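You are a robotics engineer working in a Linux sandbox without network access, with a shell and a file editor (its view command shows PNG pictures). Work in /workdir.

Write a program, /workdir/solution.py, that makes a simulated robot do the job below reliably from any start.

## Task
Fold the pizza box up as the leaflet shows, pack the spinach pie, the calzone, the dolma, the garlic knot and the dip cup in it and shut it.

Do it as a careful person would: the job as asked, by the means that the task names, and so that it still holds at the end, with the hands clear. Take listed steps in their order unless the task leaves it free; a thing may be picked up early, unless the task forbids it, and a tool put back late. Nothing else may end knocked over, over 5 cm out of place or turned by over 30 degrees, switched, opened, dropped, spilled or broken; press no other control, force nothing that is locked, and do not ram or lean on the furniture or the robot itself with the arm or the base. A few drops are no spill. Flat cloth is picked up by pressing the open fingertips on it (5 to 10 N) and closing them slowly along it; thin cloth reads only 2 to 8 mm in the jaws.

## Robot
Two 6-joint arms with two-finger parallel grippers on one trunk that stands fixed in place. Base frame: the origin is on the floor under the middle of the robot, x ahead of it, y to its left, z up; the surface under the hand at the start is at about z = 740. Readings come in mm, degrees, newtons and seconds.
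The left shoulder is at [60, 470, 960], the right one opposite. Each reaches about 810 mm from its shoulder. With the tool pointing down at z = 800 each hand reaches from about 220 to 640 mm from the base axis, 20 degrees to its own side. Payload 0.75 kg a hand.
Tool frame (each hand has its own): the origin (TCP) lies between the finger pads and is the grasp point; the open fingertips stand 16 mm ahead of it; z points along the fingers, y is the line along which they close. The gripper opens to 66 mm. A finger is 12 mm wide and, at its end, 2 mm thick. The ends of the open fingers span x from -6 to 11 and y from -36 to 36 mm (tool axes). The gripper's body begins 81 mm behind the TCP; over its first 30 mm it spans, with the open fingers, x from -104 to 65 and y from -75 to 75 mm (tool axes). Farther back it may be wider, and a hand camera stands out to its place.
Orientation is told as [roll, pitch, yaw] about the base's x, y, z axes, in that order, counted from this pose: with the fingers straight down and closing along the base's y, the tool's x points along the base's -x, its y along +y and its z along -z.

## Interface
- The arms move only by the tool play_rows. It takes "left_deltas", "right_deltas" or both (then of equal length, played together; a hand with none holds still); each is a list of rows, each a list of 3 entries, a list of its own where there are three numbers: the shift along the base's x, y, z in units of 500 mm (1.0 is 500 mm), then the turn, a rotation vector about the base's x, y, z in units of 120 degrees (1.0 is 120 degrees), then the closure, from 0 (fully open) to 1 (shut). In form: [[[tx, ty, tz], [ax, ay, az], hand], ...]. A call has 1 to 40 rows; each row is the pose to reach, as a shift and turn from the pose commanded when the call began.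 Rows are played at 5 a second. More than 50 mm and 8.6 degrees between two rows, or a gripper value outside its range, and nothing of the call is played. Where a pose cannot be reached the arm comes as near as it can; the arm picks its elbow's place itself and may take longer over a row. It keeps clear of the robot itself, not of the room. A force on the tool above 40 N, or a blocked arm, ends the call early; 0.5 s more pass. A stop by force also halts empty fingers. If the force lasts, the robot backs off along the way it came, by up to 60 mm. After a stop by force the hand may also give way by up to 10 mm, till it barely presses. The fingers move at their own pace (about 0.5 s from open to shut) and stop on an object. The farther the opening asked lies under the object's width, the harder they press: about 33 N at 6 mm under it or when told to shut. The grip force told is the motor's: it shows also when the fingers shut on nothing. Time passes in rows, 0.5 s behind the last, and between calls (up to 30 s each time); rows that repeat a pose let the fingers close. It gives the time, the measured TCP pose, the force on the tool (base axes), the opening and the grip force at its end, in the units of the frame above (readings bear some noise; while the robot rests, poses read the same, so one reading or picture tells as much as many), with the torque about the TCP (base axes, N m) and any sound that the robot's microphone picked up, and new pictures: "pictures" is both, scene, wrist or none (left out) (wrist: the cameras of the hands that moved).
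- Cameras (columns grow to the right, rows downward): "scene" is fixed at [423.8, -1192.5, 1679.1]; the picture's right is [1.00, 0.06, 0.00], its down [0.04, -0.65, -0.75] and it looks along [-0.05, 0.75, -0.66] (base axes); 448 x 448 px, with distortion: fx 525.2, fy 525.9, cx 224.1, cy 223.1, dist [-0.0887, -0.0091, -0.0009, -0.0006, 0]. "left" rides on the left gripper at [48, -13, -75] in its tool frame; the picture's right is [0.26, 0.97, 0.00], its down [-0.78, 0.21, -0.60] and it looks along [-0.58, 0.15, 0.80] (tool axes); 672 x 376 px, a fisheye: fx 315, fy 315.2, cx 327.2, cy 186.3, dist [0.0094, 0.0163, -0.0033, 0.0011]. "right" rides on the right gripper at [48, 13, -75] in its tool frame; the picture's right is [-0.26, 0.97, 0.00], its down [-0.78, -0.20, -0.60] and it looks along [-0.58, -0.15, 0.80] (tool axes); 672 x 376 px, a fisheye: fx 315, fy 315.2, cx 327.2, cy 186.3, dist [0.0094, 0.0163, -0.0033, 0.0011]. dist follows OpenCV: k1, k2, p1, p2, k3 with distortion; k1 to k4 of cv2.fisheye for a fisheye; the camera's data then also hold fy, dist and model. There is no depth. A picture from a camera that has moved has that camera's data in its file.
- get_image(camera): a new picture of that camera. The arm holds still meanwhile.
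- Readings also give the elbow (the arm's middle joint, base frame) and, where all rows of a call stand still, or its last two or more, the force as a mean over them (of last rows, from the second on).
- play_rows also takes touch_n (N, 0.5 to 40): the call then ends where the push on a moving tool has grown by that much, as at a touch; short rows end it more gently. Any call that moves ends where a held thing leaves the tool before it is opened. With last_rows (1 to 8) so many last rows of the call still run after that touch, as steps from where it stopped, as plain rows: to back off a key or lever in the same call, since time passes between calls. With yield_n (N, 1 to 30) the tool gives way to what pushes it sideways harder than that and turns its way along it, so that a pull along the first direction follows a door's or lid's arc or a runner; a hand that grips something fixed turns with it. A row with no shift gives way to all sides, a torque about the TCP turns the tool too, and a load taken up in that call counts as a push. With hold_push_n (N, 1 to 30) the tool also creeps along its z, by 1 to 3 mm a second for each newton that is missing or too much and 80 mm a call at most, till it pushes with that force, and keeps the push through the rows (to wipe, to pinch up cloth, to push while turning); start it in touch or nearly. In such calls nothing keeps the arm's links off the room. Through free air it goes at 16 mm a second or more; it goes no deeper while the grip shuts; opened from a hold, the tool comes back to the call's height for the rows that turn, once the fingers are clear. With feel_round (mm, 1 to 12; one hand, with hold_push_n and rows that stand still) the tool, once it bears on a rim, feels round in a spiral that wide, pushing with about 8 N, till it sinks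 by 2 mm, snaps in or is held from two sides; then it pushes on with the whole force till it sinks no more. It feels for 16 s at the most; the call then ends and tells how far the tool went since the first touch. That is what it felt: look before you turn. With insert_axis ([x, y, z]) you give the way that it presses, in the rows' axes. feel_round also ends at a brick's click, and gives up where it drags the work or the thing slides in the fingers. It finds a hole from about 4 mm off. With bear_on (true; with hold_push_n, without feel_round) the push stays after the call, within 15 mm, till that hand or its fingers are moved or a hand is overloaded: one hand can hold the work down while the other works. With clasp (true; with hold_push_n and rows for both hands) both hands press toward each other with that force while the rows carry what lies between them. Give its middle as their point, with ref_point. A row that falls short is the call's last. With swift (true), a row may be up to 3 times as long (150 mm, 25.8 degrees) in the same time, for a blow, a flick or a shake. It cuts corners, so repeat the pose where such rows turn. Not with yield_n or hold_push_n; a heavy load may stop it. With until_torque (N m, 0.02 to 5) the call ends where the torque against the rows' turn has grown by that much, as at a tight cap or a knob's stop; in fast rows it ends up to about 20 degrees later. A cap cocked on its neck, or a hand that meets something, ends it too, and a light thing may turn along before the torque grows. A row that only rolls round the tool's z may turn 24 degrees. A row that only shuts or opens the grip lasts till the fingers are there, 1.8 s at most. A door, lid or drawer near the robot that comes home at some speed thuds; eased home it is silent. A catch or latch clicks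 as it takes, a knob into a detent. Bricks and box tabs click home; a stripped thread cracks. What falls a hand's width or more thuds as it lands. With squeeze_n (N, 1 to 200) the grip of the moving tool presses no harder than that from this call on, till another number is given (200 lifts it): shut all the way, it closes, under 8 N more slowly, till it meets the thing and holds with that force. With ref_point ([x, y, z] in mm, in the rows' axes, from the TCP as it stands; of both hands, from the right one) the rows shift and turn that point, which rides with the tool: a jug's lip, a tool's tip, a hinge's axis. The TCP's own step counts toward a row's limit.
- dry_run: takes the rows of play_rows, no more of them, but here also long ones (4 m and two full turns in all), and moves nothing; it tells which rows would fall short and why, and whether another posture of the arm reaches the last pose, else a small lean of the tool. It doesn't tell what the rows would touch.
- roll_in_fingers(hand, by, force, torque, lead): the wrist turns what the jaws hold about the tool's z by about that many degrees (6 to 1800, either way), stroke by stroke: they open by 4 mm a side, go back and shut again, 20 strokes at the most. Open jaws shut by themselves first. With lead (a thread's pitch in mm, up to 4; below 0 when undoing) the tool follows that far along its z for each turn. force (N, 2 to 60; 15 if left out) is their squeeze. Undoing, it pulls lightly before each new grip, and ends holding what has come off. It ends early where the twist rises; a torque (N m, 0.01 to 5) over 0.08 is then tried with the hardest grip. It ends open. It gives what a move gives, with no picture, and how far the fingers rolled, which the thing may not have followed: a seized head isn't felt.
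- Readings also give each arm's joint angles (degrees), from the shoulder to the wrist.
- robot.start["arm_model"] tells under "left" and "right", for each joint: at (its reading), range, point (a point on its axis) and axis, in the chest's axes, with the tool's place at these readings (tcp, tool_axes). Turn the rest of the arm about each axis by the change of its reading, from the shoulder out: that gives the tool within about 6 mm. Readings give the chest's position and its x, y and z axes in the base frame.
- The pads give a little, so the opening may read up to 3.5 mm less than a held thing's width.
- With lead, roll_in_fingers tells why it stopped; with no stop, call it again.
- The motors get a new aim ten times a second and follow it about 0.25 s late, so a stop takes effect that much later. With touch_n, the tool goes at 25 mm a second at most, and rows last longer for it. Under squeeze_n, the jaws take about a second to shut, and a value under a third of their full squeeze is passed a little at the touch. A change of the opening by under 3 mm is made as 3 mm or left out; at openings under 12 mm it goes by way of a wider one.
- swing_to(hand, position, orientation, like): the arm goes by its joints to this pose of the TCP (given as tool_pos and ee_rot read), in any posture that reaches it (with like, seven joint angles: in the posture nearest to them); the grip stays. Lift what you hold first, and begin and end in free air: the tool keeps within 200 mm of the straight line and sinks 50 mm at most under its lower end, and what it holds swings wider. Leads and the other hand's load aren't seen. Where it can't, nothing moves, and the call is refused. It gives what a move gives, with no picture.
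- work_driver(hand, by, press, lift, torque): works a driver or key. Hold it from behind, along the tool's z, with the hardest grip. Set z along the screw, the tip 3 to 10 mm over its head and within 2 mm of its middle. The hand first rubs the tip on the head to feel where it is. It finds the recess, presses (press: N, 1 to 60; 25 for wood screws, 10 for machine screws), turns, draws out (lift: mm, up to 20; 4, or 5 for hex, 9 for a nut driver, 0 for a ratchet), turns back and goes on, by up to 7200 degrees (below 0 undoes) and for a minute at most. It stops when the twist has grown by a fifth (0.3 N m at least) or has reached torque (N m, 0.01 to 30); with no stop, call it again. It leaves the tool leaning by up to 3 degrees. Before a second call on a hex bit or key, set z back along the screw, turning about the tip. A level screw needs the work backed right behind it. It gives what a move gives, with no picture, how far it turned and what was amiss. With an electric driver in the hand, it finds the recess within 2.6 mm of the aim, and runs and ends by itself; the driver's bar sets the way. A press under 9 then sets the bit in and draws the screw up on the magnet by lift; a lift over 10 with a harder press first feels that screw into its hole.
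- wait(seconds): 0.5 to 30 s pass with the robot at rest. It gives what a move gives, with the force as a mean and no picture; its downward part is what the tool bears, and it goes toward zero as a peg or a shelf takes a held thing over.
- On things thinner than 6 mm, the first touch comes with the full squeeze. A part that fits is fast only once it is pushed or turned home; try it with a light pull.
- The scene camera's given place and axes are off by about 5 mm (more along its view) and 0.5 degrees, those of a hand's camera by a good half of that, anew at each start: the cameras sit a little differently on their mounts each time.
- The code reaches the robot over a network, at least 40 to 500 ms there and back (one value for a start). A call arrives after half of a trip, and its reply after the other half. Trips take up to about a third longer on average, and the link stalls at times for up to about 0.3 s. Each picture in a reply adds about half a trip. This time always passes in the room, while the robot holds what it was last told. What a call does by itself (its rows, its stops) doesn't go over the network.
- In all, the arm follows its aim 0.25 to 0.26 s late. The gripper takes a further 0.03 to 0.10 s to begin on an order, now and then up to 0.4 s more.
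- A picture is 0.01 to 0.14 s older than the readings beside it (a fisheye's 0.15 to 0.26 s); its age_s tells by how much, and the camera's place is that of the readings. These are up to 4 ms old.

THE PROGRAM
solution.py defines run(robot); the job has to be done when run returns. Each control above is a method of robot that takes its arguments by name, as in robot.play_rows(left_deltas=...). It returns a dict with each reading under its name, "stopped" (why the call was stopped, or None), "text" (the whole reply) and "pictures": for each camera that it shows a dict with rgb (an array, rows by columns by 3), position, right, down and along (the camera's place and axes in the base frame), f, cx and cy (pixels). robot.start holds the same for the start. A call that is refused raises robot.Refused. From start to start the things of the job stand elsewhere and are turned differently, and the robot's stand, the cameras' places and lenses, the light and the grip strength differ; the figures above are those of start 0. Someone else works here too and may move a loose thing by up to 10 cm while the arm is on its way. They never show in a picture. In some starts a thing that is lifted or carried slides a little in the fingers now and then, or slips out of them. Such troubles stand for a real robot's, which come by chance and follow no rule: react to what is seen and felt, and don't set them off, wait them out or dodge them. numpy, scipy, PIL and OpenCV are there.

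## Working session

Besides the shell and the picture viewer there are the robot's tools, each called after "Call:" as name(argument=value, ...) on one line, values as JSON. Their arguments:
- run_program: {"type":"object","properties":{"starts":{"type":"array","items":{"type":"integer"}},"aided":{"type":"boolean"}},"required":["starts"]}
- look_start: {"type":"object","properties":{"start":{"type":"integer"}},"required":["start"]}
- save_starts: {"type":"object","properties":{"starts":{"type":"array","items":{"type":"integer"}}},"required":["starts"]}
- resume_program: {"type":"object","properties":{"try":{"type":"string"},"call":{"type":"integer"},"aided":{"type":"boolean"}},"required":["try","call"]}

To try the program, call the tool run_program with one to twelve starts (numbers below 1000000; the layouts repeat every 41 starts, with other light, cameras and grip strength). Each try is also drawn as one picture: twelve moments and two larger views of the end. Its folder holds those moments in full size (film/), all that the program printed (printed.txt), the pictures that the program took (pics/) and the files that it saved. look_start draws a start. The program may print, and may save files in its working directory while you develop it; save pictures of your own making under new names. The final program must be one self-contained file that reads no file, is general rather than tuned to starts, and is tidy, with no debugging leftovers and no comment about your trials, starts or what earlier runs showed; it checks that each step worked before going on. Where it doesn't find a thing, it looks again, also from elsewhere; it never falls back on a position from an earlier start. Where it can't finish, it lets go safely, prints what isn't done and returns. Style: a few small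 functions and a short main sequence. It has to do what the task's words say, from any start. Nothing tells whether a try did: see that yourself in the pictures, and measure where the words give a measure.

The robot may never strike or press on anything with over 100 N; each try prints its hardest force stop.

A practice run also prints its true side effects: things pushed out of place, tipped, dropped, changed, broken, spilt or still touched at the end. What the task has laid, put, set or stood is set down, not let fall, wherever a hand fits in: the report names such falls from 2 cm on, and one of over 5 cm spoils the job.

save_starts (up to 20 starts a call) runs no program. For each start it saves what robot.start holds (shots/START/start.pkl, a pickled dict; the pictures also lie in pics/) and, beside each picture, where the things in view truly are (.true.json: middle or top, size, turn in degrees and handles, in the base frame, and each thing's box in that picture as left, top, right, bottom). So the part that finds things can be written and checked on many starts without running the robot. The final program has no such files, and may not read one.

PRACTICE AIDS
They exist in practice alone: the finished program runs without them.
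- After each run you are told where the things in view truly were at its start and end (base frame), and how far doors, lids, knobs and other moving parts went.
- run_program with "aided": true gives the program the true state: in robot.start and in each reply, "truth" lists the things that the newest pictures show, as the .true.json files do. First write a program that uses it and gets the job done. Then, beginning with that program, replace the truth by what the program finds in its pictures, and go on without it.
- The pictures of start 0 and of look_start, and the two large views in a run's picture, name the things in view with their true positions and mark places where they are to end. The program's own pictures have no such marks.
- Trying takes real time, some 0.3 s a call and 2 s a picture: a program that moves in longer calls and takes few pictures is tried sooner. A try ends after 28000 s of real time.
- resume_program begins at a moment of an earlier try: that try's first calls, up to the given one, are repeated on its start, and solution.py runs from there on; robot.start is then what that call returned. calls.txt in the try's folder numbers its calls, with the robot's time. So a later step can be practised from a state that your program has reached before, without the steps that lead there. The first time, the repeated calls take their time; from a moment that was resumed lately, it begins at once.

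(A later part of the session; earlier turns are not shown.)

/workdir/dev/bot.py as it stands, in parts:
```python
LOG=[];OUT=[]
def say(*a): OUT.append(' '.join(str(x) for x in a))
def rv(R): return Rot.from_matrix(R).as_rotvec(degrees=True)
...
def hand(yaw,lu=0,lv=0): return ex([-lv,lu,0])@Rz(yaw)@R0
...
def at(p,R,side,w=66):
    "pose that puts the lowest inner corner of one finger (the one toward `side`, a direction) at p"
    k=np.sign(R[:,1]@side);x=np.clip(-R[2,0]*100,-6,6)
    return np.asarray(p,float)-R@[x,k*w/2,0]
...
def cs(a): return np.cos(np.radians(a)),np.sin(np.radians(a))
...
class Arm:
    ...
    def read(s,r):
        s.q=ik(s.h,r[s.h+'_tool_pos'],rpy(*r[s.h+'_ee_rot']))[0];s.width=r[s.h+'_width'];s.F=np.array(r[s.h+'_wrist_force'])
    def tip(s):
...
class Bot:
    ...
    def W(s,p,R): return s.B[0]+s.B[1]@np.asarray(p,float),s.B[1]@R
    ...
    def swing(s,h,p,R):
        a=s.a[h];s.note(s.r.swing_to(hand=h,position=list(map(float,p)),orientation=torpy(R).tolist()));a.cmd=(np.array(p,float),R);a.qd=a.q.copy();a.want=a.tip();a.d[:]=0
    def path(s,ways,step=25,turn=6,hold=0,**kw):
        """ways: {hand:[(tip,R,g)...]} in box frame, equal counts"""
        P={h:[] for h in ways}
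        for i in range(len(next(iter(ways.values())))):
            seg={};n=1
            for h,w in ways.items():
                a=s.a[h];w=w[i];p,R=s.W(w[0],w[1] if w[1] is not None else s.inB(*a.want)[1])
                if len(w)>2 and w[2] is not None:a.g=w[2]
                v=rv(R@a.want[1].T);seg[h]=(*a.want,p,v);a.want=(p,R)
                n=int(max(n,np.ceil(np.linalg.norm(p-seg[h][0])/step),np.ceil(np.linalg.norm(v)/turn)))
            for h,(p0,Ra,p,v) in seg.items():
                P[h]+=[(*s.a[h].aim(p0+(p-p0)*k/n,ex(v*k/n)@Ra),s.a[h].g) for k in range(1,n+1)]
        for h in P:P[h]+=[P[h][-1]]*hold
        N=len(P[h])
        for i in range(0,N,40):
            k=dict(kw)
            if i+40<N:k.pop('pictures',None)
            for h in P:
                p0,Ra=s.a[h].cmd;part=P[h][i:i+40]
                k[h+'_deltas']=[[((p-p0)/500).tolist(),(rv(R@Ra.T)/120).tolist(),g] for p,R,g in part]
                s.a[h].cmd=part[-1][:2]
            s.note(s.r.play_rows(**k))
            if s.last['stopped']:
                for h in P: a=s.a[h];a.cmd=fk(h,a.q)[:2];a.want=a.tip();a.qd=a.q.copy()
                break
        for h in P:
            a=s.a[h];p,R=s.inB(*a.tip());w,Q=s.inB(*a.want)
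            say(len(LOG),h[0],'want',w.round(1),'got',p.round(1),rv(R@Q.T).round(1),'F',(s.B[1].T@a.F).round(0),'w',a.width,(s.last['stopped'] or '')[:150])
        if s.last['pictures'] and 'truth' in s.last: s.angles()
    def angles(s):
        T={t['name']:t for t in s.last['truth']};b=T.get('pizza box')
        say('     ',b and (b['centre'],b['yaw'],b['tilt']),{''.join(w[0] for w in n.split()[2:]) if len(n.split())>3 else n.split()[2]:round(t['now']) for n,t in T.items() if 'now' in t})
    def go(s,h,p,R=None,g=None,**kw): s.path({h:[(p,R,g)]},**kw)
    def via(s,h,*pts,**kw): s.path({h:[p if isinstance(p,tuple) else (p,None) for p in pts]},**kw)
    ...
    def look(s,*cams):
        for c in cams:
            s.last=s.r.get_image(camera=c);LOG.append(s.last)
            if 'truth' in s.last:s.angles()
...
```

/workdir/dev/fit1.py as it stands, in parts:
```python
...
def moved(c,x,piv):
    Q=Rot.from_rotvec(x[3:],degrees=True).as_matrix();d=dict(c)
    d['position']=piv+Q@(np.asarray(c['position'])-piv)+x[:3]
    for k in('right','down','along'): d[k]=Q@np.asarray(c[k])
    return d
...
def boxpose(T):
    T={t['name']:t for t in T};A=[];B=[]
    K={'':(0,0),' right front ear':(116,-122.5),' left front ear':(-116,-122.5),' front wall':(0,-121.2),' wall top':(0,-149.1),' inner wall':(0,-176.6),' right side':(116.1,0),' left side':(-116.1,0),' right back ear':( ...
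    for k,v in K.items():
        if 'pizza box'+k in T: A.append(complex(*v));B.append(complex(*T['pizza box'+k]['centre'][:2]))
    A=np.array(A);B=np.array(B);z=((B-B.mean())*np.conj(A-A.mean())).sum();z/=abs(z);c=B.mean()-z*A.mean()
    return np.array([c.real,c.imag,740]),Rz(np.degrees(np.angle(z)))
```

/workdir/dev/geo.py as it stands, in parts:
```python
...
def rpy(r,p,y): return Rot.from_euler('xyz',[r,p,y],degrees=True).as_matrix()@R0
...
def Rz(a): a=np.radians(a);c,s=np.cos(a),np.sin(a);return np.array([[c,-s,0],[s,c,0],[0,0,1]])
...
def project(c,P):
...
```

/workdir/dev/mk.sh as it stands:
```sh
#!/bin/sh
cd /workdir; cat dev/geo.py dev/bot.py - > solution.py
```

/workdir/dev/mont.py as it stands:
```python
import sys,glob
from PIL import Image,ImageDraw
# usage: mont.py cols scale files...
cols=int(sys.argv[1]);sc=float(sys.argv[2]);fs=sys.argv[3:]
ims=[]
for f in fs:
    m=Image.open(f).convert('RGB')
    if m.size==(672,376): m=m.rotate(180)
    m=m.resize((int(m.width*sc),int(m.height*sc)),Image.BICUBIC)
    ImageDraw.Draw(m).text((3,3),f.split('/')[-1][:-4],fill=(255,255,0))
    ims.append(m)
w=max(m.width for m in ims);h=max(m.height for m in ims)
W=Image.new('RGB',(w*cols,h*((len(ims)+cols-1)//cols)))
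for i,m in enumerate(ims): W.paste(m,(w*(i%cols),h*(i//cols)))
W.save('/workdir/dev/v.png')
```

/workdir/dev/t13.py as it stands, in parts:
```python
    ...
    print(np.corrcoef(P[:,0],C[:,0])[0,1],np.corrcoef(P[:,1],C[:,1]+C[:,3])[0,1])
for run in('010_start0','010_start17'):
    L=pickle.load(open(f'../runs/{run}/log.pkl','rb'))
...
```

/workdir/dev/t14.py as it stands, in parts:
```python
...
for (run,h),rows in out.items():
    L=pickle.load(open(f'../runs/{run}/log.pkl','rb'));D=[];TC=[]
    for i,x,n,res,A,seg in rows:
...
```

View /workdir/dev/v.png

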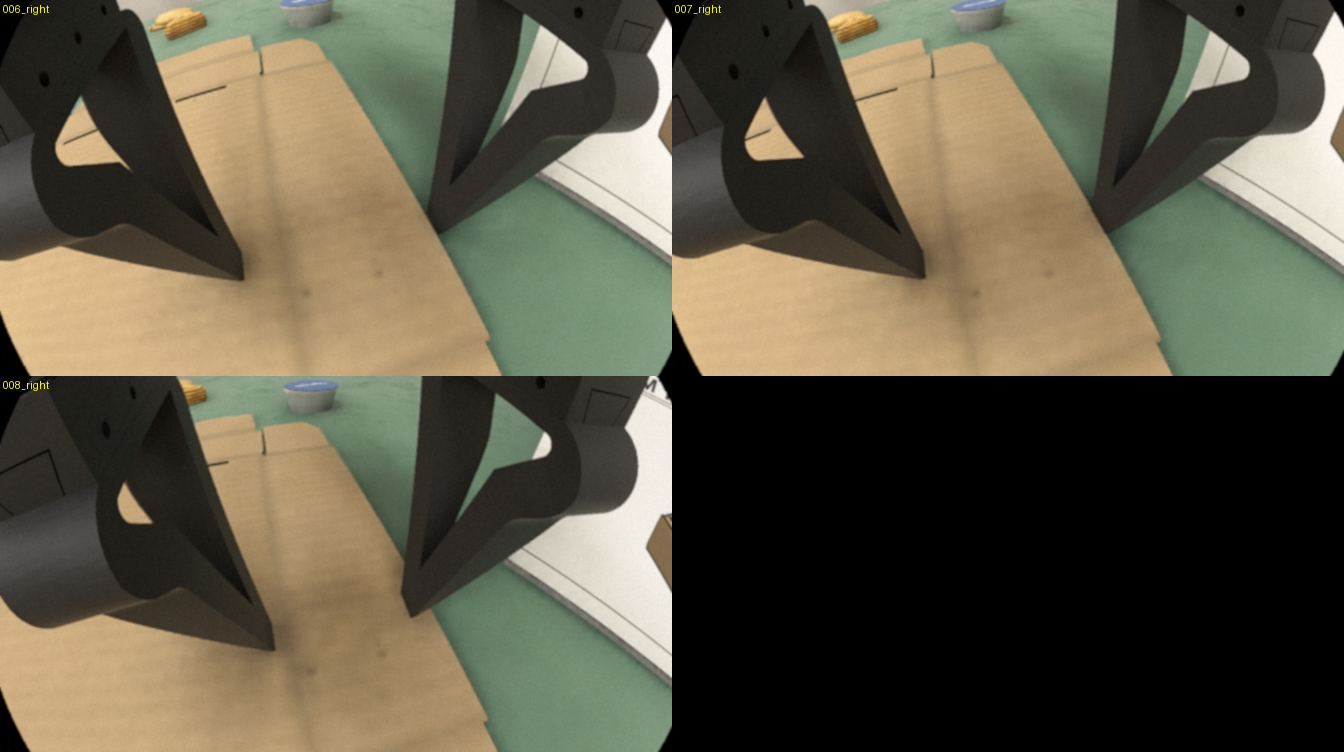

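```bash
cd /workdir; dev/mk.sh <<'E'
def main(b):
    b.swing('left',[350,250,900],rpy(0,0,20));b.swing('right',[350,-250,900],rpy(0,0,60))
    RR=hand(0,0,-12);RL=hand(90,-10,12);v=50
    b.path({'right':[([-20,-55,40],hand(90,0,-10),0)],'left':[(at([-149,v,40],RL,-U),RL,0)]})
    b.go('right',[-20,-55,10],step=10)
    b.go('right',[-20,-55,-10],step=4,hold=2)
    b.go('left',at([-149,v,10],RL,-U),step=10,hold=1)
    b.go('left',at([-149,v,-1],RL,-U),step=4,hold=2,pictures='both')
    for u in(-143,-138,-133,-130): b.go('left',at([u,v,-1],RL,-U),step=2,hold=2)
    b.look('scene')
    for z in(1,3,5,7,10,14,18,24):
        b.go('left',at([-91.5-np.sqrt(38.5**2-z*z*.8),v,z],RL,-U),step=2,hold=2,pictures='both')
    b.go('left',at([-149,v,24],RL,-U),step=6,hold=2,pictures='both')
E
```

```text
(no output)
```

Call:
run_program(starts=[0], aided=true)

```text
start 0: the program ran to its end; ended at 40 s after 21 calls; force stops 0; side effects: side box is still touched; picture: runs/013_start0/film.png
truly, at the start (base frame, mm): pizza box middle [398.0, -18.0, 741.0], turned 173.0 degrees; spinach pie middle [447.0, 289.0, 751.0], turned -113.0 degrees; pizza box inside top [398.0, -20.0, 743.0], turned 173.0 degrees; calzone middle [420.0, 380.0, 751.0], turned -29.0 degrees; dolma middle [316.0, -420.0, 750.0], turned 179.0 degrees; garlic knot middle [314.0, -585.0, 751.0], turned -111.0 degrees; dip cup middle [571.0, 173.0, 752.0], turned -172.0 degrees; pizza box right front ear middle [299.0, 118.0, 741.0], turned to -0.0 degrees (shut 90.0, open 0.0); pizza box front wall middle [414.0, 102.0, 741.0], turned to -0.0 degrees (shut 90.0, open 0.0); pizza box wall top middle [417.0, 130.0, 741.0], turned to -0.0 degrees (shut 90.0, open 0.0); pizza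 box inner wall middle [421.0, 157.0, 741.0], turned to 0.0 degrees (shut 90.0, open 0.0); pizza box right side middle [283.0, -3.0, 741.0], turned to 0.0 degrees (shut 90.0, open 0.0); pizza box left front ear middle [529.0, 88.0, 741.0], turned to -0.0 degrees (shut 90.0, open 0.0); pizza box left side middle [513.0, -33.0, 741.0], turned to 0.0 degrees (shut 90.0, open 0.0); pizza box right back ear middle [267.0, -123.0, 741.0], turned to 0.0 degrees (shut 90.0, open 0.0); pizza box back wall middle [382.0, -138.0, 741.0], turned to -0.0 degrees (shut 90.0, open 0.0)
truly, at the end (base frame, mm): pizza box middle [403.0, -13.0, 741.0], turned 172.0 degrees; spinach pie middle [447.0, 289.0, 751.0], turned -113.0 degrees; pizza box inside top [403.0, -14.0, 743.0], turned 172.0 degrees; calzone middle [420.0, 380.0, 751.0], turned -29.0 degrees; dolma middle [316.0, -420.0, 750.0], turned 179.0 degrees; garlic knot middle [314.0, -585.0, 751.0], turned -111.0 degrees; dip cup middle [571.0, 173.0, 752.0], turned -172.0 degrees; pizza box right side middle [288.0, 3.0, 741.0], turned to 0.1 degrees (shut 90.0, open 0.0); pizza box back wall middle [387.0, -133.0, 742.0], turned to 0.1 degrees (shut 90.0, open 0.0); pizza box right front ear middle [305.0, 125.0, 742.0], turned to 0.0 degrees (shut 90.0, open 0.0); pizza box right back ear middle [272.0, -116.0, 742.0], turned to 0.3 degrees (shut 90.0, open 0.0); pizza box left side middle [519.0, -29.0, 742.0], turned to 0.1 degrees (shut 90.0, open 0.0); pizza box front wall middle [420.0, 108.0, 742.0], turned to 0.2 degrees (shut 90.0, open 0.0); pizza box left back ear middle [502.0, -148.0, 742.0], turned to 0.1 degrees (shut 90.0, open 0.0); pizza box wall top middle [424.0, 135.0, 742.0], turned to 0.0 degrees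 (shut 90.0, open 0.0); pizza box lid middle [371.0, -248.0, 742.0], turned to -0.1 degrees (shut 90.0, open 0.0)
truly, parts that move: pizza box right front ear turns from 90 (shut) to 0 (open) degrees: -0 at the start, -0 to -0 on the way, 0 at the end; pizza box front wall turns from 90 (shut) to 0 (open) degrees: -0 at the start, -0 to 0.2 on the way, 0.2 at the end; pizza box wall top turns from 90 (shut) to 0 (open) degrees: -0 at the start, -0 to -0 on the way, 0 at the end; pizza box inner wall turns from 90 (shut) to 0 (open) degrees: 0 at the start, 0 to 0 on the way, 0 at the end; pizza box right side turns from 90 (shut) to 0 (open) degrees: 0 at the start, 0 to 0.2 on the way, 0.1 at the end; pizza box left front ear turns from 90 (shut) to 0 (open) degrees: -0 at the start, -0 to -0 on the way, -0 at the end; pizza box left side turns from 90 (shut) to 0 (open) degrees: 0 at the start, 0 to 0.1 on the way, 0.1 at the end; pizza box right back ear turns from 90 (shut) to 0 (open) degrees: 0 at the start, 0 to 0.3 on the way, 0.3 at the end
```

```bash
cd /workdir; cat runs/$(ls runs | tail -1)/out.txt
```

```text
3 r want [-20 -55 40.] got [-20.9 -55.1 40.1] [-0.1 -0.2 -0.1] F [-4 -5 1.] w 66.0 
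3 l want [-116.6 44.7 46.9] got [-117.6 43.8 47.8] [ 0.2 0.2 -0 ] F [-1 4 1.] w 66.0 
4 r want [-20 -55 10.] got [-22.2 -54.4 9.1] [-0.1 0.2 0.1] F [1 1 3.] w 66.0 
5 r want [-20 -55 -10.] got [-19.6 -50.8 2.5] [ 0.7 -0.2 -0.1] F [ -8 -12 23.] w 65.5 
6 l want [-116.6 44.7 16.9] got [-118.2 43.2 18.3] [-0 0 -0.2] F [ 1 -1 2.] w 66.0 
7 l want [-116.6 44.7 5.9] got [-118.4 43.5 7.8] [-0.1 0.1 -0.3] F [-1 1 10.] w 66.0 
  ([401.0, -14.0, 741.0], 172.0, 0) {'rs': 0, 'bw': 0, 'rfe': 0, 'rbe': 0, 'fw': 0, 'ls': 0, 'lbe': 0, 'wt': 0, 'iw': 0}
8 l want [-110.6 44.7 5.9] got [-118.3 42.8 7.5] [ 0.6 0.3 -1.2] F [-8 10 11.] w 66.0 
9 l want [-105.6 44.7 5.9] got [-118.1 42.2 7.3] [ 1 0.5 -2 ] F [-12 12 14.] w 66.0 
10 l want [-100.6 44.7 5.9] got [-113 39.3 7.6] [ 0.6 0.5 -1.6] F [-9 6 9.] w 66.0 
11 l want [-97.6 44.7 5.9] got [-111.7 38.5 7.5] [ 0.6 0.5 -1.9] F [-12 10 12.] w 66.0 
  ([402.0, -13.0, 741.0], 172.0, 0) {'rs': 0, 'bw': 0, 'rfe': 0, 'rbe': 0, 'fw': 0, 'ls': 0, 'lbe': 0, 'wt': 0, 'iw': 0}
13 l want [-97.6 44.7 7.9] got [-102.6 40.5 9.8] [ 0 0.4 -0.5] F [-1 -2 -2.] w 66.0 
  ([403.0, -13.0, 741.0], 172.0, 0) {'rs': 0, 'bw': 0, 'rfe': 0, 'rbe': 0, 'fw': 0, 'ls': 0, 'lbe': 0, 'wt': 0, 'iw': 0}
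14 l want [-97.5 44.7 9.9] got [-102.2 40.3 10.3] [-0.1 0.4 -0.5] F [-1 -2 -3.] w 66.0 
  ([403.0, -13.0, 741.0], 172.0, 0) {'rs': 0, 'bw': 0, 'rfe': 0, 'rbe': 0, 'fw': 0, 'ls': 0, 'lbe': 0, 'wt': 0, 'iw': 0}
15 l want [-97.3 44.7 11.9] got [-97.5 43.4 11.3] [-0.2 0.3 0.1] F [ 0 -1 -4.] w 66.0 
  ([403.0, -13.0, 741.0], 172.0, 0) {'rs': 0, 'bw': 0, 'rfe': 0, 'rbe': 0, 'fw': 0, 'wt': 0, 'ls': 0, 'lbe': 0, 'iw': 0}
16 l want [-97.1 44.7 13.9] got [-96.4 43.3 14.5] [-0.2 0.2 -0.1] F [ 1 -2 -3.] w 66.0 
  ([403.0, -13.0, 741.0], 172.0, 0) {'rs': 0, 'bw': 0, 'rfe': 0, 'rbe': 0, 'fw': 0, 'wt': 0, 'ls': 0, 'lbe': 0, 'iw': 0}
17 l want [-96.6 44.7 16.9] got [-96.2 43.1 17.5] [-0.3 0.2 0 ] F [ 2 -1 -4.] w 66.0 
  ([403.0, -13.0, 741.0], 172.0, 0) {'rs': 0, 'bw': 0, 'rfe': 0, 'rbe': 0, 'fw': 0, 'ls': 0, 'wt': 0, 'lbe': 0, 'iw': 0}
18 l want [-95.5 44.7 20.9] got [-95.3 43.6 19.9] [-0.1 0.3 -0 ] F [ 1 -0 -4.] w 66.0 
  ([403.0, -13.0, 741.0], 172.0, 0) {'rs': 0, 'bw': 0, 'rfe': 0, 'rbe': 0, 'fw': 0, 'wt': 0, 'ls': 0, 'lbe': 0, 'iw': 0}
19 l want [-94.1 44.7 24.9] got [-94.6 44.3 24.9] [-0.1 0.4 -0 ] F [-1 -1 -5.] w 66.0 
  ([403.0, -13.0, 741.0], 172.0, 0) {'rs': 0, 'bw': 0, 'rfe': 0, 'rbe': 0, 'fw': 0, 'ls': 0, 'wt': 0, 'lbe': 0, 'iw': 0}
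20 l want [-91.1 44.7 30.9] got [-93.1 44.1 31 ] [-0.1 0.4 -0.2] F [-0 -1 -4.] w 66.0 
  ([403.0, -13.0, 741.0], 172.0, 0) {'rs': 0, 'bw': 0, 'rfe': 0, 'rbe': 0, 'fw': 0, 'ls': 0, 'wt': 0, 'lbe': 0, 'iw': 0}
21 l want [-116.6 44.7 30.9] got [-116.9 46 30.6] [ 0.2 -0.1 0.2] F [ 0 0 -3.] w 66.0 
  ([403.0, -13.0, 741.0], 172.0, 0) {'rs': 0, 'bw': 0, 'rfe': 0, 'rbe': 0, 'ls': 0, 'fw': 0, 'lbe': 0, 'wt': 0, 'lid': 0}
```

```bash
cd /workdir/dev; cat > t15.py <<'E'
from fit1 import *
out=pickle.load(open('cal.pkl','rb'))
sc=3
xs=np.arange(-150,150,1/sc);ys=np.arange(-210,380,1/sc)
acc=np.zeros((len(xs),len(ys),3));W=np.zeros(acc.shape[:2])+1e-9
for (run,h),rows in out.items():
    if run!='010_start0': continue
    L=pickle.load(open(f'../runs/{run}/log.pkl','rb'));cb,Rb=boxpose({t['name']:t for r in L for t in r['truth']}.values())
    ims=[r['pictures'][h]['rgb'] for r in L if h in r['pictures']]
    free=cv2.erode((np.max(ims,0).max(2)>110).astype('u1'),np.ones((9,9)))
    for i,x,n,res,A,seg in rows:
        if n<130 or np.median(abs(res))>.5: continue
        c=moved(L[i]['pictures'][h],x,np.array(L[i][h+'_tool_pos']))
        P=np.stack(np.broadcast_arrays(xs[:,None],ys[None,:],3.),-1)@Rb.T+cb
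        uv=project(c,P).astype('f4');d=P-c['position'];r=np.linalg.norm(d,axis=-1)
        w=cv2.remap(free,uv[...,0],uv[...,1],0)*(-d[...,2]/r**2*100)**10
        acc+=cv2.remap(c['rgb'],uv[...,0],uv[...,1],1)*w[...,None];W+=w
im=(acc/W[...,None]).astype('u1')[...,::-1].copy()
for x in range(-140,141,20): cv2.putText(im,str(x),(0,int((x+150)*sc)+4),0,.35,(0,0,255));cv2.line(im,(30,int((x+150)*sc)),(36,int((x+150)*sc)),(0,0,255))
for y in range(-200,381,20): cv2.putText(im,str(y),(int((y+210)*sc)-10,440),0,.35,(0,0,255));cv2.line(im,(int((y+210)*sc),445),(int((y+210)*sc),455),(0,0,255))
cv2.imwrite('v.png',im)
E
python3 t15.py
```

```text
(no output)
```

View /workdir/dev/v.png

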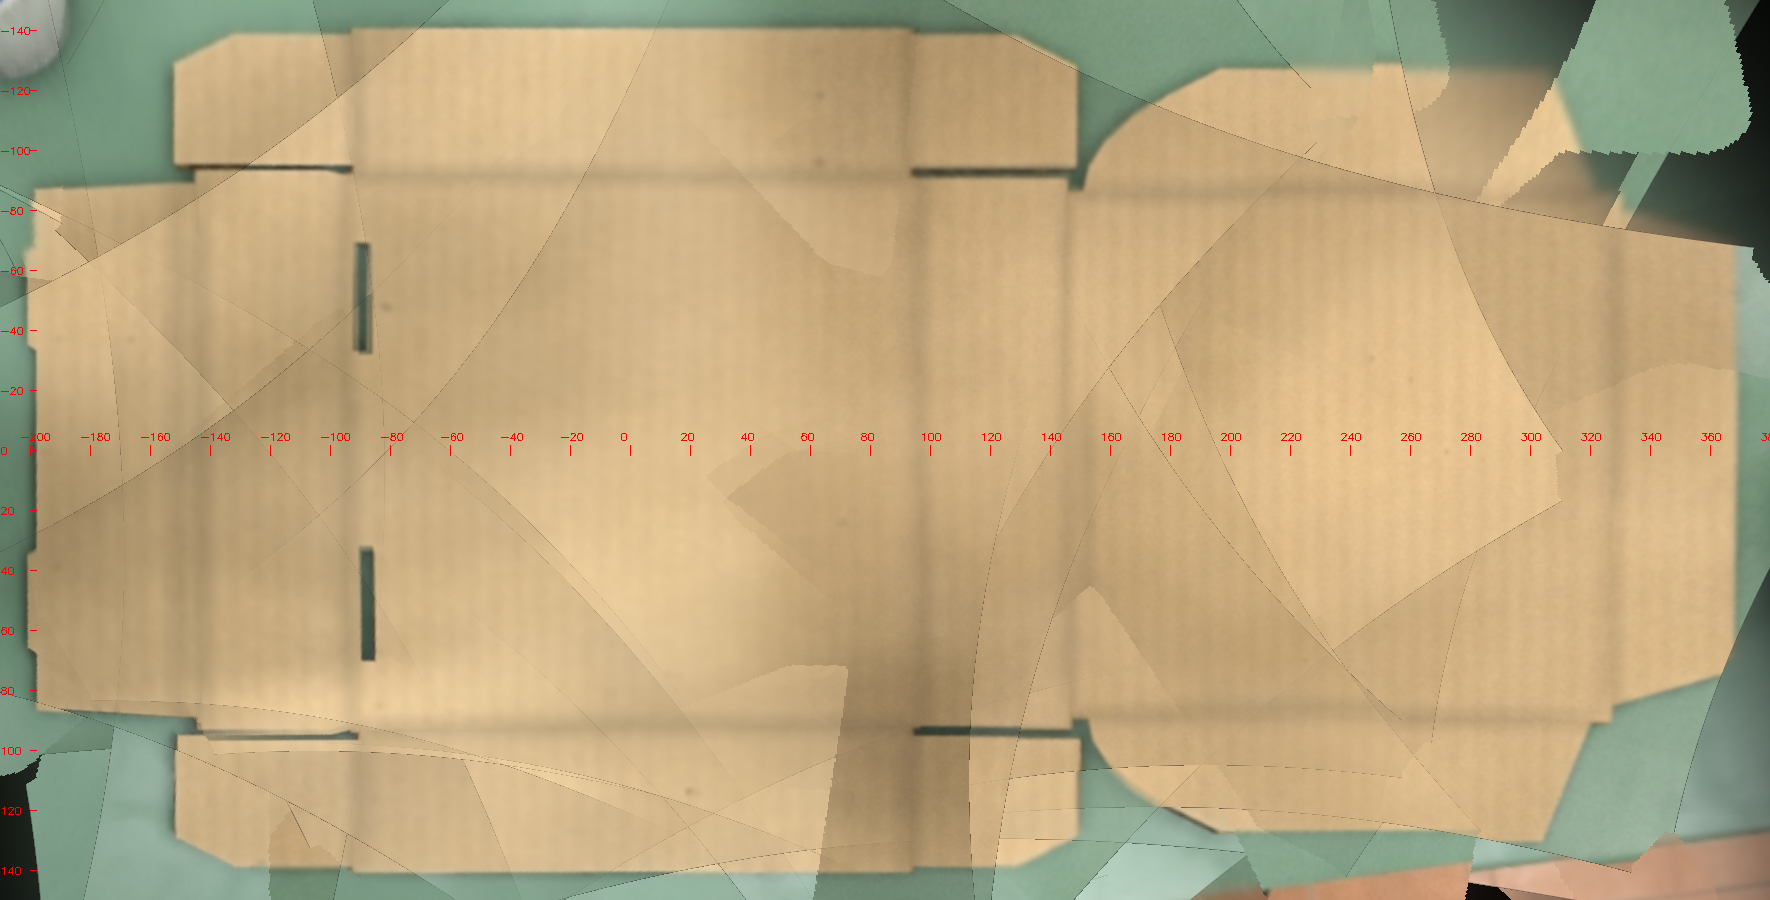

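```bash
cd /workdir; python3 - <<'E'
s=open('dev/bot.py').read()
s=s.replace("    def go(s,","""    def sync(s):
        if not s.last['pictures']: s.look('scene')
        T={t['name']:t for t in s.last['truth']};A=[0j];B=[complex(*T['pizza box']['centre'][:2])]
        for k,v in{'front wall':96.6j,'back wall':-96.7j,'left side':91.5,'right side':-91.5}.items():
            if 'pizza box '+k in T: A.append(v);B.append(complex(*T['pizza box '+k]['pivot'][:2]))
        A=np.array(A);B=np.array(B);z=((B-B.mean())*np.conj(A-A.mean())).sum();z/=abs(z);c=B.mean()-z*A.mean()
        s.B=(np.array([c.real,c.imag,740]),Rz(np.degrees(np.angle(z))));say('  sync',s.B[0].round(1),np.degrees(np.angle(z)).round(1))
    def go(s,""")
s=s.replace("say('     ',b and (b['centre'],b['yaw'],b['tilt']),{''.join(w[0] for w in n.split()[2:]) if len(n.split())>3 else n.split()[2]:round(t['now']) for n,t in T.items() if 'now' in t})",
"say('     ',b and (*map(int,b['centre']),int(b['yaw']),b['tilt']),*sorted((''.join(w[0] for w in n.split()[2:]) if len(n.split())>3 else n.split()[2])+'=%d'%round(t['now']) for n,t in T.items() if abs(t.get('now',0))>.5))")
s=s.replace("say(len(LOG),h[0],'want',w.round(1),'got',p.round(1),rv(R@Q.T).round(1),'F'","say(len(LOG),h[0],w.round(0),'e',(p-w).round(1),'F'")
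open('dev/bot.py','w').write(s)
E
dev/mk.sh <<'E'
def main(b):
    b.swing('left',[350,250,900],rpy(0,0,20));b.swing('right',[350,-250,900],rpy(0,0,60))
    v=50;RL=hand(90,-15,0)
    b.path({'right':[([-20,-75,40],hand(90,0,-15),0)],'left':[(at([-146,v,40],RL,-U),RL,0)]})
    b.go('right',[-20,-75,10],step=10)
    b.go('right',[-20,-75,-6],step=4,hold=2)
    for lean,push in((15,8),(15,16),(30,14),(45,14)):
        b.sync();RL=hand(90,-lean,0)
        b.go('left',at([-143,v,20],RL,-U),RL,0)
        b.go('left',at([-143,v,8],RL,-U),step=6,hold=1)
        p=at([-143,v,-1+2*cs(lean)[1]],RL,-U)
        b.go('left',p,step=3,hold=2,pictures='both')
        for k in(.5,1): b.go('left',p,RL,k*push/33,hold=3,pictures='both')
        for z in(4,8,14): b.go('left',p+[z*.3,0,z],step=2,hold=1,pictures='both')
        b.go('left',p+[0,0,20],RL,0,hold=2,pictures='both')
E
```

```text
(no output)
```

Call:
run_program(starts=[0], aided=true)

```text
start 0: the program ran to its end; ended at 43 s after 24 calls; force stops 0; side effects: side box is still touched; picture: runs/014_start0/film.png
truly, at the start (base frame, mm): pizza box middle [398.0, -18.0, 741.0], turned 173.0 degrees; spinach pie middle [447.0, 289.0, 751.0], turned -113.0 degrees; pizza box inside top [398.0, -20.0, 743.0], turned 173.0 degrees; calzone middle [420.0, 380.0, 751.0], turned -29.0 degrees; dolma middle [316.0, -420.0, 750.0], turned 179.0 degrees; garlic knot middle [314.0, -585.0, 751.0], turned -111.0 degrees; dip cup middle [571.0, 173.0, 752.0], turned -172.0 degrees; pizza box right front ear middle [299.0, 118.0, 741.0], turned to -0.0 degrees (shut 90.0, open 0.0); pizza box front wall middle [414.0, 102.0, 741.0], turned to -0.0 degrees (shut 90.0, open 0.0); pizza box wall top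 middle [417.0, 130.0, 741.0], turned to -0.0 degrees (shut 90.0, open 0.0); pizza box inner wall middle [421.0, 157.0, 741.0], turned to 0.0 degrees (shut 90.0, open 0.0); pizza box right side middle [283.0, -3.0, 741.0], turned to 0.0 degrees (shut 90.0, open 0.0); pizza box left front ear middle [529.0, 88.0, 741.0], turned to -0.0 degrees (shut 90.0, open 0.0); pizza box left side middle [513.0, -33.0, 741.0], turned to 0.0 degrees (shut 90.0, open 0.0); pizza box right back ear middle [267.0, -123.0, 741.0], turned to 0.0 degrees (shut 90.0, open 0.0); pizza box back wall middle [382.0, -138.0, 741.0], turned to -0.0 degrees (shut 90.0, open 0.0)
truly, at the end (base frame, mm): pizza box middle [406.0, -16.0, 741.0], turned 171.0 degrees; spinach pie middle [447.0, 289.0, 751.0], turned -113.0 degrees; pizza box inside top [406.0, -17.0, 743.0], turned 171.0 degrees; calzone middle [420.0, 380.0, 751.0], turned -29.0 degrees; dolma middle [316.0, -420.0, 750.0], turned 179.0 degrees; garlic knot middle [314.0, -585.0, 751.0], turned -111.0 degrees; dip cup middle [571.0, 173.0, 752.0], turned -172.0 degrees; pizza box back wall middle [388.0, -136.0, 741.0], turned to 0.1 degrees (shut 90.0, open 0.0); pizza box right side middle [291.0, 2.0, 742.0], turned to 1.1 degrees (shut 90.0, open 0.0); pizza box right front ear middle [310.0, 123.0, 742.0], turned to 0.0 degrees (shut 90.0, open 0.0); pizza box right back ear middle [273.0, -117.0, 742.0], turned to 0.1 degrees (shut 90.0, open 0.0); pizza box front wall middle [425.0, 104.0, 742.0], turned to 0.1 degrees (shut 90.0, open 0.0); pizza box left back ear middle [502.0, -153.0, 742.0], turned to 0.1 degrees (shut 90.0, open 0.0); pizza box left side middle [521.0, -34.0, 742.0], turned to 0.1 degrees (shut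 90.0, open 0.0); pizza box wall top middle [429.0, 132.0, 742.0], turned to 0.0 degrees (shut 90.0, open 0.0); pizza box lid middle [370.0, -250.0, 742.0], turned to -0.1 degrees (shut 90.0, open 0.0)
truly, parts that move: pizza box right front ear turns from 90 (shut) to 0 (open) degrees: -0 at the start, -0 to -0 on the way, 0 at the end; pizza box front wall turns from 90 (shut) to 0 (open) degrees: -0 at the start, -0 to 0.2 on the way, 0.1 at the end; pizza box wall top turns from 90 (shut) to 0 (open) degrees: -0 at the start, -0 to -0 on the way, 0 at the end; pizza box inner wall turns from 90 (shut) to 0 (open) degrees: 0 at the start, 0 to 0 on the way, 0 at the end; pizza box right side turns from 90 (shut) to 0 (open) degrees: 0 at the start, 0 to 1.6 on the way, 1.1 at the end; pizza box left front ear turns from 90 (shut) to 0 (open) degrees: -0 at the start, -0 to -0 on the way, -0 at the end; pizza box left side turns from 90 (shut) to 0 (open) degrees: 0 at the start, 0 to 0.1 on the way, 0.1 at the end; pizza box right back ear turns from 90 (shut) to 0 (open) degrees: 0 at the start, 0 to 0.1 on the way, 0.1 at the end
```

```bash
cd /workdir; cat runs/$(ls runs | tail -1)/out.txt
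```

```text
3 r [-20 -75 40.] e [-0.7 0.2 -0.6] F [-4 -4 1.] w 66.0 
3 l [-114 50 49.] e [-1.9 -1 1.1] F [-1 5 1.] w 66.0 
4 r [-20 -75 10.] e [-0.7 0.5 -1.3] F [1 0 2.] w 66.0 
5 r [-20 -75 -6.] e [0.8 3.2 9.4] F [-6 -8 20.] w 65.8 
  (400, -16, 741, 172, 0)
 sync [400 -15.6 740 ] -7.8
7 l [-111 50 29.] e [0.2 0.2 2.5] F [ 1 -1 1.] w 66.0 
8 l [-111 50 17.] e [0.1 0.6 1.5] F [ 0 -1 2.] w 66.0 
9 l [-111 50 8.] e [-0.6 1.6 2 ] F [-3 3 9.] w 66.0 
  (401, -15, 741, 172, 0)
10 l [-111 50 8.] e [-1.5 1.4 0.8] F [-4 5 7.] w 58.0 
  (401, -15, 741, 172, 0)
11 l [-111 50 8.] e [-3 0.6 -0.1] F [-3 3 10.] w 50.1 
  (401, -15, 741, 172, 0)
12 l [-110 50 12.] e [-1.1 -0.6 -0.3] F [-0 -1 -5.] w 49.9 
  (402, -15, 741, 172, 0) rs=1
13 l [-109 50 16.] e [-0.2 -0.9 -0.4] F [ 0 -1 -4.] w 49.9 
  (402, -15, 741, 172, 0) rs=1
14 l [-107 50 22.] e [-0.2 0.1 -1 ] F [-0 0 -4.] w 49.9 
  (402, -14, 741, 172, 0) rs=1
15 l [-111 50 28.] e [ 0.8 0.9 -0.7] F [ 4 -6 -4.] w 66.0 
  (402, -14, 741, 172, 0) rs=1
 sync [402 -14.4 740 ] -7.8
16 l [-111 50 29.] e [-0.6 -0.1 -0.3] F [ 3 -4 -4.] w 66.0 
17 l [-111 50 17.] e [ 0.5 0.7 -0.9] F [ 1 -0 2.] w 66.0 
18 l [-111 50 8.] e [-0.1 1.8 1.9] F [-3 5 12.] w 66.0 
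  (402, -14, 741, 172, 0) rs=1
19 l [-111 50 8.] e [-2.9 0.6 -0.1] F [-5 5 12.] w 50.4 
  (403, -14, 741, 172, 0)
20 l [-111 50 8.] e [-6.9 -0.2 -2.3] F [-6 5 8.] w 34.7 
  (406, -16, 741, 171, 0)
21 l [-110 50 12.] e [-7.7 -0 -4.8] F [-4 3 -5.] w 34.7 
  (406, -16, 741, 171, 0) rs=2
22 l [-109 50 16.] e [-0.5 1 -0.3] F [-0 -1 -3.] w 34.3 
  (406, -16, 741, 171, 0) rs=1
23 l [-107 50 22.] e [-1 -0.3 -1.4] F [-0 -0 -4.] w 34.3 
  (406, -16, 741, 171, 0) rs=1
24 l [-111 50 28.] e [-0.5 0.5 -0.4] F [ 2 -4 -3.] w 66.0 
  (406, -16, 741, 171, 0) rs=1
 sync [406.2 -15.8 740 ] -8.9
BAD POSE left [300.13 50.91 773.69] [ 70.75 33.69 100.37 -38.83 38.87 177.63] 177.13156958251716
```

```bash
cd /workdir; dev/mk.sh <<'E'
def main(b):
    b.swing('left',[330,400,950],rpy(0,0,-20));b.swing('right',[380,-250,900],rpy(0,0,60))
    R=hand(90,2,-8);v=-50;z=-14
    b.go('right',at([78,v,40],R,-U),R,0)
    b.go('right',at([78,v,10],R,-U),step=10,hold=1)
    b.go('right',at([78,v,z],R,-U),step=4,hold=2,pictures='both')
    b.go('right',at([78,v,z],R,-U),R,1,hold=8,squeeze_n=16,pictures='both')
    for f in(0,-2,-5,-9,-14,-20):
        R=hand(90,f,-8);w=b.a['right'].width
        if w<25:break
        b.go('right',at([81,v,z],R,-U,w),R,1,turn=1,hold=2,pictures='both')
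    b.go('right',at([81,v,20],R,-U,w),R,1-(w+10)/66,hold=4,pictures='both')
    b.go('right',[100,v,120],pictures='both')
E
```

```text
(no output)
```

Call:
run_program(starts=[0], aided=true)

```text
start 0: the program ran to its end; ended at 25 s after 9 calls; force stops 0; side effects: none; picture: runs/015_start0/film.png
truly, at the start (base frame, mm): pizza box middle [398.0, -18.0, 741.0], turned 173.0 degrees; spinach pie middle [447.0, 289.0, 751.0], turned -113.0 degrees; pizza box inside top [398.0, -20.0, 743.0], turned 173.0 degrees; calzone middle [420.0, 380.0, 751.0], turned -29.0 degrees; dolma middle [316.0, -420.0, 750.0], turned 179.0 degrees; garlic knot middle [314.0, -585.0, 751.0], turned -111.0 degrees; dip cup middle [571.0, 173.0, 752.0], turned -172.0 degrees; pizza box right front ear middle [299.0, 118.0, 741.0], turned to -0.0 degrees (shut 90.0, open 0.0); pizza box front wall middle [414.0, 102.0, 741.0], turned to -0.0 degrees (shut 90.0, open 0.0); pizza box wall top middle [417.0, 130.0, 741.0], turned to -0.0 degrees (shut 90.0, open 0.0); pizza box inner wall middle [421.0, 157.0, 741.0], turned to 0.0 degrees (shut 90.0, open 0.0); pizza box right side middle [283.0, -3.0, 741.0], turned to 0.0 degrees (shut 90.0, open 0.0); pizza box left front ear middle [529.0, 88.0, 741.0], turned to -0.0 degrees (shut 90.0, open 0.0); pizza box left side middle [513.0, -33.0, 741.0], turned to 0.0 degrees (shut 90.0, open 0.0); pizza box right back ear middle [267.0, -123.0, 741.0], turned to 0.0 degrees (shut 90.0, open 0.0); pizza box back wall middle [382.0, -138.0, 741.0], turned to -0.0 degrees (shut 90.0, open 0.0)
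truly, at the end (base frame, mm): pizza box middle [387.0, -14.0, 741.0], turned 172.0 degrees; spinach pie middle [447.0, 289.0, 751.0], turned -113.0 degrees; pizza box inside top [386.0, -16.0, 743.0], turned 172.0 degrees; calzone middle [420.0, 380.0, 751.0], turned -29.0 degrees; dolma middle [316.0, -420.0, 750.0], turned 179.0 degrees; garlic knot middle [314.0, -585.0, 751.0], turned -111.0 degrees; dip cup middle [571.0, 173.0, 752.0], turned -172.0 degrees; pizza box left side middle [502.0, -30.0, 741.0], turned to -0.0 degrees (shut 90.0, open 0.0); pizza box left back ear middle [485.0, -150.0, 742.0], turned to 0.3 degrees (shut 90.0, open 0.0); pizza box back wall middle [370.0, -134.0, 742.0], turned to 0.0 degrees (shut 90.0, open 0.0); pizza box left front ear middle [518.0, 91.0, 742.0], turned to 0.2 degrees (shut 90.0, open 0.0); pizza box left lid wing middle [459.0, -267.0, 742.0], turned to 0.0 degrees (shut 90.0, open 0.0); pizza box front wall middle [403.0, 106.0, 742.0], turned to 0.1 degrees (shut 90.0, open 0.0); pizza box lid middle [354.0, -249.0, 742.0], turned to -0.0 degrees (shut 90.0, open 0.0); pizza box wall top middle [407.0, 134.0, 742.0], turned to -0.0 degrees (shut 90.0, open 0.0); pizza box right side middle [271.0, 2.0, 742.0], turned to 0.0 degrees (shut 90.0, open 0.0)
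truly, parts that move: pizza box right front ear turns from 90 (shut) to 0 (open) degrees: -0 at the start, -0 to -0 on the way, -0 at the end; pizza box front wall turns from 90 (shut) to 0 (open) degrees: -0 at the start, -0 to 0.5 on the way, 0.1 at the end; pizza box wall top turns from 90 (shut) to 0 (open) degrees: -0 at the start, -0 to -0 on the way, -0 at the end; pizza box inner wall turns from 90 (shut) to 0 (open) degrees: 0 at the start, 0 to 0 on the way, 0 at the end; pizza box right side turns from 90 (shut) to 0 (open) degrees: 0 at the start, 0 to 0 on the way, 0 at the end; pizza box left front ear turns from 90 (shut) to 0 (open) degrees: -0 at the start, -0 to 0.2 on the way, 0.2 at the end; pizza box left side turns from 90 (shut) to 0 (open) degrees: 0 at the start, 0 to 2.1 on the way, -0 at the end; pizza box right back ear turns from 90 (shut) to 0 (open) degrees: 0 at the start, 0 to 0.2 on the way, 0.2 at the end
```

```bash
cd /workdir; cat runs/$(ls runs | tail -1)/out.txt
```

```text
3 r [111 -44 40.] e [ 0.8 -1.8 0.7] F [-8 -7 -0.] w 66.0 
4 r [111 -44 10.] e [-0.5 -1.4 -0.8] F [-1 -0 2.] w 66.0 
5 r [111 -44 -14.] e [ 3.4 3.5 14.4] F [-9 -9 16.] w 66.0 
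  (402, -14, 741, 173, 0)
6 r [111 -44 -14.] e [10.4 4.9 15.3] F [ 2 1 12.] w 39.8 
  (399, -13, 741, 173, 0) ls=2
7 r [101 -44 -13.] e [ 7.1 1.5 14.6] F [3 4 2.] w 17.2 
  (391, -14, 741, 172, 0)
8 r [ 90 -44 21.] e [-1 1 -0.9] F [ 8 8 -3.] w 27.6 
  (387, -14, 741, 172, 0)
9 r [100 -50 120.] e [-0.7 3.8 1 ] F [-0 -1 -3.] w 27.6 
  (387, -14, 741, 172, 0)
```

```bash
cd /workdir; dev/mk.sh <<'E'
def main(b):
    b.swing('left',[350,250,900],rpy(0,0,-20));b.swing('right',[350,-250,900],rpy(0,0,60))
    v=60;RL=hand(-90,-12,0)
    b.path({'right':[([-40,-60,40],hand(90,0,-25),0)],'left':[(at([-146,v,60],RL,-U),hand(-90,-12,15),0)]})
    b.go('right',[-40,-60,10],step=10)
    b.go('right',[-42,-64,-16],step=4,hold=2)
    RL=hand(-90,-12,12)
    b.sync()
    b.go('left',at([-144,v,20],RL,-U),RL,0)
    b.go('left',at([-144,v,8],RL,-U),step=6,hold=1)
    p=at([-144,v,-1],RL,-U)
    b.go('left',p,step=3,hold=2,pictures='both')
    for k in(10,18,26): b.go('left',p-[0,0,k*.15],RL,k/33,hold=3,pictures='both')
    for z in(0,2,4,6,8,11,14,18,24): b.go('left',p+[z*.3,0,z-2],step=2,hold=1,pictures='both')
    b.go('left',p+[0,0,20],RL,0,hold=2,pictures='both')
E
```

```text
(no output)
```

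Call:
run_program(starts=[0], aided=true)

```text
start 0: the program ran to its end; ended at 39 s after 22 calls; force stops 0; side effects: side box is still touched; picture: runs/016_start0/film.png
truly, at the start (base frame, mm): pizza box middle [398.0, -18.0, 741.0], turned 173.0 degrees; spinach pie middle [447.0, 289.0, 751.0], turned -113.0 degrees; pizza box inside top [398.0, -20.0, 743.0], turned 173.0 degrees; calzone middle [420.0, 380.0, 751.0], turned -29.0 degrees; dolma middle [316.0, -420.0, 750.0], turned 179.0 degrees; garlic knot middle [314.0, -585.0, 751.0], turned -111.0 degrees; dip cup middle [571.0, 173.0, 752.0], turned -172.0 degrees; pizza box right front ear middle [299.0, 118.0, 741.0], turned to -0.0 degrees (shut 90.0, open 0.0); pizza box front wall middle [414.0, 102.0, 741.0], turned to -0.0 degrees (shut 90.0, open 0.0); pizza box wall top middle [417.0, 130.0, 741.0], turned to -0.0 degrees (shut 90.0, open 0.0); pizza box inner wall middle [421.0, 157.0, 741.0], turned to 0.0 degrees (shut 90.0, open 0.0); pizza box right side middle [283.0, -3.0, 741.0], turned to 0.0 degrees (shut 90.0, open 0.0); pizza box left front ear middle [529.0, 88.0, 741.0], turned to -0.0 degrees (shut 90.0, open 0.0); pizza box left side middle [513.0, -33.0, 741.0], turned to 0.0 degrees (shut 90.0, open 0.0); pizza box right back ear middle [267.0, -123.0, 741.0], turned to 0.0 degrees (shut 90.0, open 0.0); pizza box back wall middle [382.0, -138.0, 741.0], turned to -0.0 degrees (shut 90.0, open 0.0)
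truly, at the end (base frame, mm): pizza box middle [410.0, -16.0, 741.0], turned 169.0 degrees; spinach pie middle [447.0, 289.0, 751.0], turned -113.0 degrees; pizza box inside top [409.0, -18.0, 743.0], turned 169.0 degrees; calzone middle [420.0, 380.0, 751.0], turned -29.0 degrees; dolma middle [316.0, -420.0, 750.0], turned 179.0 degrees; garlic knot middle [314.0, -585.0, 751.0], turned -111.0 degrees; dip cup middle [571.0, 173.0, 752.0], turned -172.0 degrees; pizza box right side middle [295.0, 5.0, 742.0], turned to 0.2 degrees (shut 90.0, open 0.0); pizza box back wall middle [387.0, -135.0, 742.0], turned to 0.2 degrees (shut 90.0, open 0.0); pizza box right front ear middle [318.0, 126.0, 742.0], turned to 0.3 degrees (shut 90.0, open 0.0); pizza box right back ear middle [273.0, -113.0, 742.0], turned to 0.5 degrees (shut 90.0, open 0.0); pizza box front wall middle [432.0, 103.0, 742.0], turned to 0.3 degrees (shut 90.0, open 0.0); pizza box wall top middle [437.0, 130.0, 742.0], turned to -0.0 degrees (shut 90.0, open 0.0); pizza box left back ear middle [501.0, -156.0, 742.0], turned to 0.2 degrees (shut 90.0, open 0.0); pizza box left side middle [524.0, -38.0, 742.0], turned to 0.1 degrees (shut 90.0, open 0.0); pizza box lid middle [366.0, -249.0, 742.0], turned to -0.2 degrees (shut 90.0, open 0.0)
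truly, parts that move: pizza box right front ear turns from 90 (shut) to 0 (open) degrees: -0 at the start, -0 to 0.3 on the way, 0.3 at the end; pizza box front wall turns from 90 (shut) to 0 (open) degrees: -0 at the start, -0 to 0.3 on the way, 0.3 at the end; pizza box wall top turns from 90 (shut) to 0 (open) degrees: -0 at the start, -0 to -0 on the way, -0 at the end; pizza box inner wall turns from 90 (shut) to 0 (open) degrees: 0 at the start, 0 to 0 on the way, -0 at the end; pizza box right side turns from 90 (shut) to 0 (open) degrees: 0 at the start, 0 to 0.3 on the way, 0.2 at the end; pizza box left front ear turns from 90 (shut) to 0 (open) degrees: -0 at the start, -0 to -0 on the way, -0 at the end; pizza box left side turns from 90 (shut) to 0 (open) degrees: 0 at the start, 0 to 0.1 on the way, 0.1 at the end; pizza box right back ear turns from 90 (shut) to 0 (open) degrees: 0 at the start, 0 to 0.5 on the way, 0.5 at the end
```

```bash
cd /workdir; cat runs/$(ls runs | tail -1)/out.txt
```

```text
3 r [-40 -60 40.] e [-0.6 -0.3 -0.1] F [-3 -5 2.] w 66.0 
3 l [-114 60 67.] e [-0.3 0.4 -0.7] F [-3 4 2.] w 66.0 
4 r [-40 -60 10.] e [-0.2 0.8 -0.4] F [-0 0 1.] w 66.0 
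5 r [-42 -64 -16.] e [ 3 8.3 20.8] F [ -6 -12 30.] w 66.0 
  (401, -14, 741, 172, 0)
 sync [401.4 -13.8 740 ] -7.9
7 l [-112 55 28.] e [-0.8 -0.3 1.1] F [-2 5 2.] w 66.0 
8 l [-112 55 16.] e [-0.4 -0.9 0.8] F [-1 2 1.] w 66.0 
9 l [-112 55 7.] e [-1.3 -0.4 2 ] F [-3 5 9.] w 66.0 
  (402, -13, 741, 172, 0)
10 l [-112 55 6.] e [-3.5 -1.8 1.9] F [-6 6 13.] w 46.5 
  (403, -13, 741, 172, 0)
11 l [-112 55 4.] e [-7.7 -2.5 1.4] F [-8 5 13.] w 31.5 
  (405, -14, 741, 171, 0)
12 l [-112 55 3.] e [-10.2 -6.4 0.8] F [-7 4 8.] w 14.7 
  (409, -17, 741, 170, 0)
13 l [-112 55 5.] e [-9.9 -5.7 -1 ] F [-2 -4 -3.] w 14.7 
  (409, -17, 741, 170, 0)
14 l [-111 55 7.] e [-10.4 -4.9 -2.2] F [-4 -0 -5.] w 15.0 
  (409, -17, 741, 169, 0)
15 l [-111 55 9.] e [-10.6 -4.9 -3.8] F [-4 -1 -4.] w 15.0 
  (409, -16, 741, 169, 0)
16 l [-110 55 11.] e [ 1.1 1.1 -0.5] F [ 1 -0 -4.] w 14.3 
  (409, -16, 741, 169, 0)
17 l [-109 55 13.] e [ 0.9 0.8 -0.3] F [-0 -1 -5.] w 14.3 
  (409, -16, 741, 169, 0)
18 l [-109 55 16.] e [ 0.6 -0 -1.3] F [-0 0 -3.] w 14.3 
  (409, -16, 741, 169, 0)
19 l [-108 55 19.] e [ 0.1 -0 -0.8] F [-1 -1 -5.] w 14.3 
  (409, -16, 741, 169, 0)
20 l [-106 55 23.] e [-0.1 -0.1 -0.7] F [-0 -1 -4.] w 14.3 
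  (410, -16, 741, 169, 0)
21 l [-105 55 29.] e [-0.7 -1.1 0.7] F [ 1 -1 -4.] w 14.3 
  (410, -16, 741, 169, 0)
22 l [-112 55 27.] e [ 0.6 0.4 -0.5] F [ 4 -5 -3.] w 66.0 
  (410, -16, 741, 169, 0)
```

```bash
cd /workdir; python3 dev/mont.py 2 1.5 shots/17/pics/000_scene.png runs/016_start0/film/07*.png 2>&1 | tail -1; python3 - <<'E'
import pickle
L=pickle.load(open('runs/010_start17/log.pkl','rb'));T={t['name']:t for r in L for t in r['truth']}
for n,t in T.items():
    if 'now' not in t: print(n,t.get('centre'),t.get('yaw'))
E
ls runs/016_start0/film; python3 -c "
from PIL import Image;import glob
print(Image.open(glob.glob('/workdir/runs/016_start0/film/07*')[0]).size)"
```

```text
pizza box [401.0, 27.0, 741.0] 174.0
spinach pie [291.0, 466.0, 751.0] 17.0
pizza box inside None 174.0
calzone [441.0, 393.0, 751.0] 115.0
dolma [274.0, -411.0, 750.0] 109.0
garlic knot [549.0, -384.0, 751.0] 44.0
dip cup [644.0, 393.0, 752.0] 50.0
leaflet [713.0, -4.0, 873.0] -91.0
00_0s.png
01_11s.png
02_16s.png
03_20s.png
04_22s.png
05_25s.png
06_27s.png
07_30s.png
08_32s.png
09_35s.png
10_37s.png
11_39s.png
(640, 400)
```

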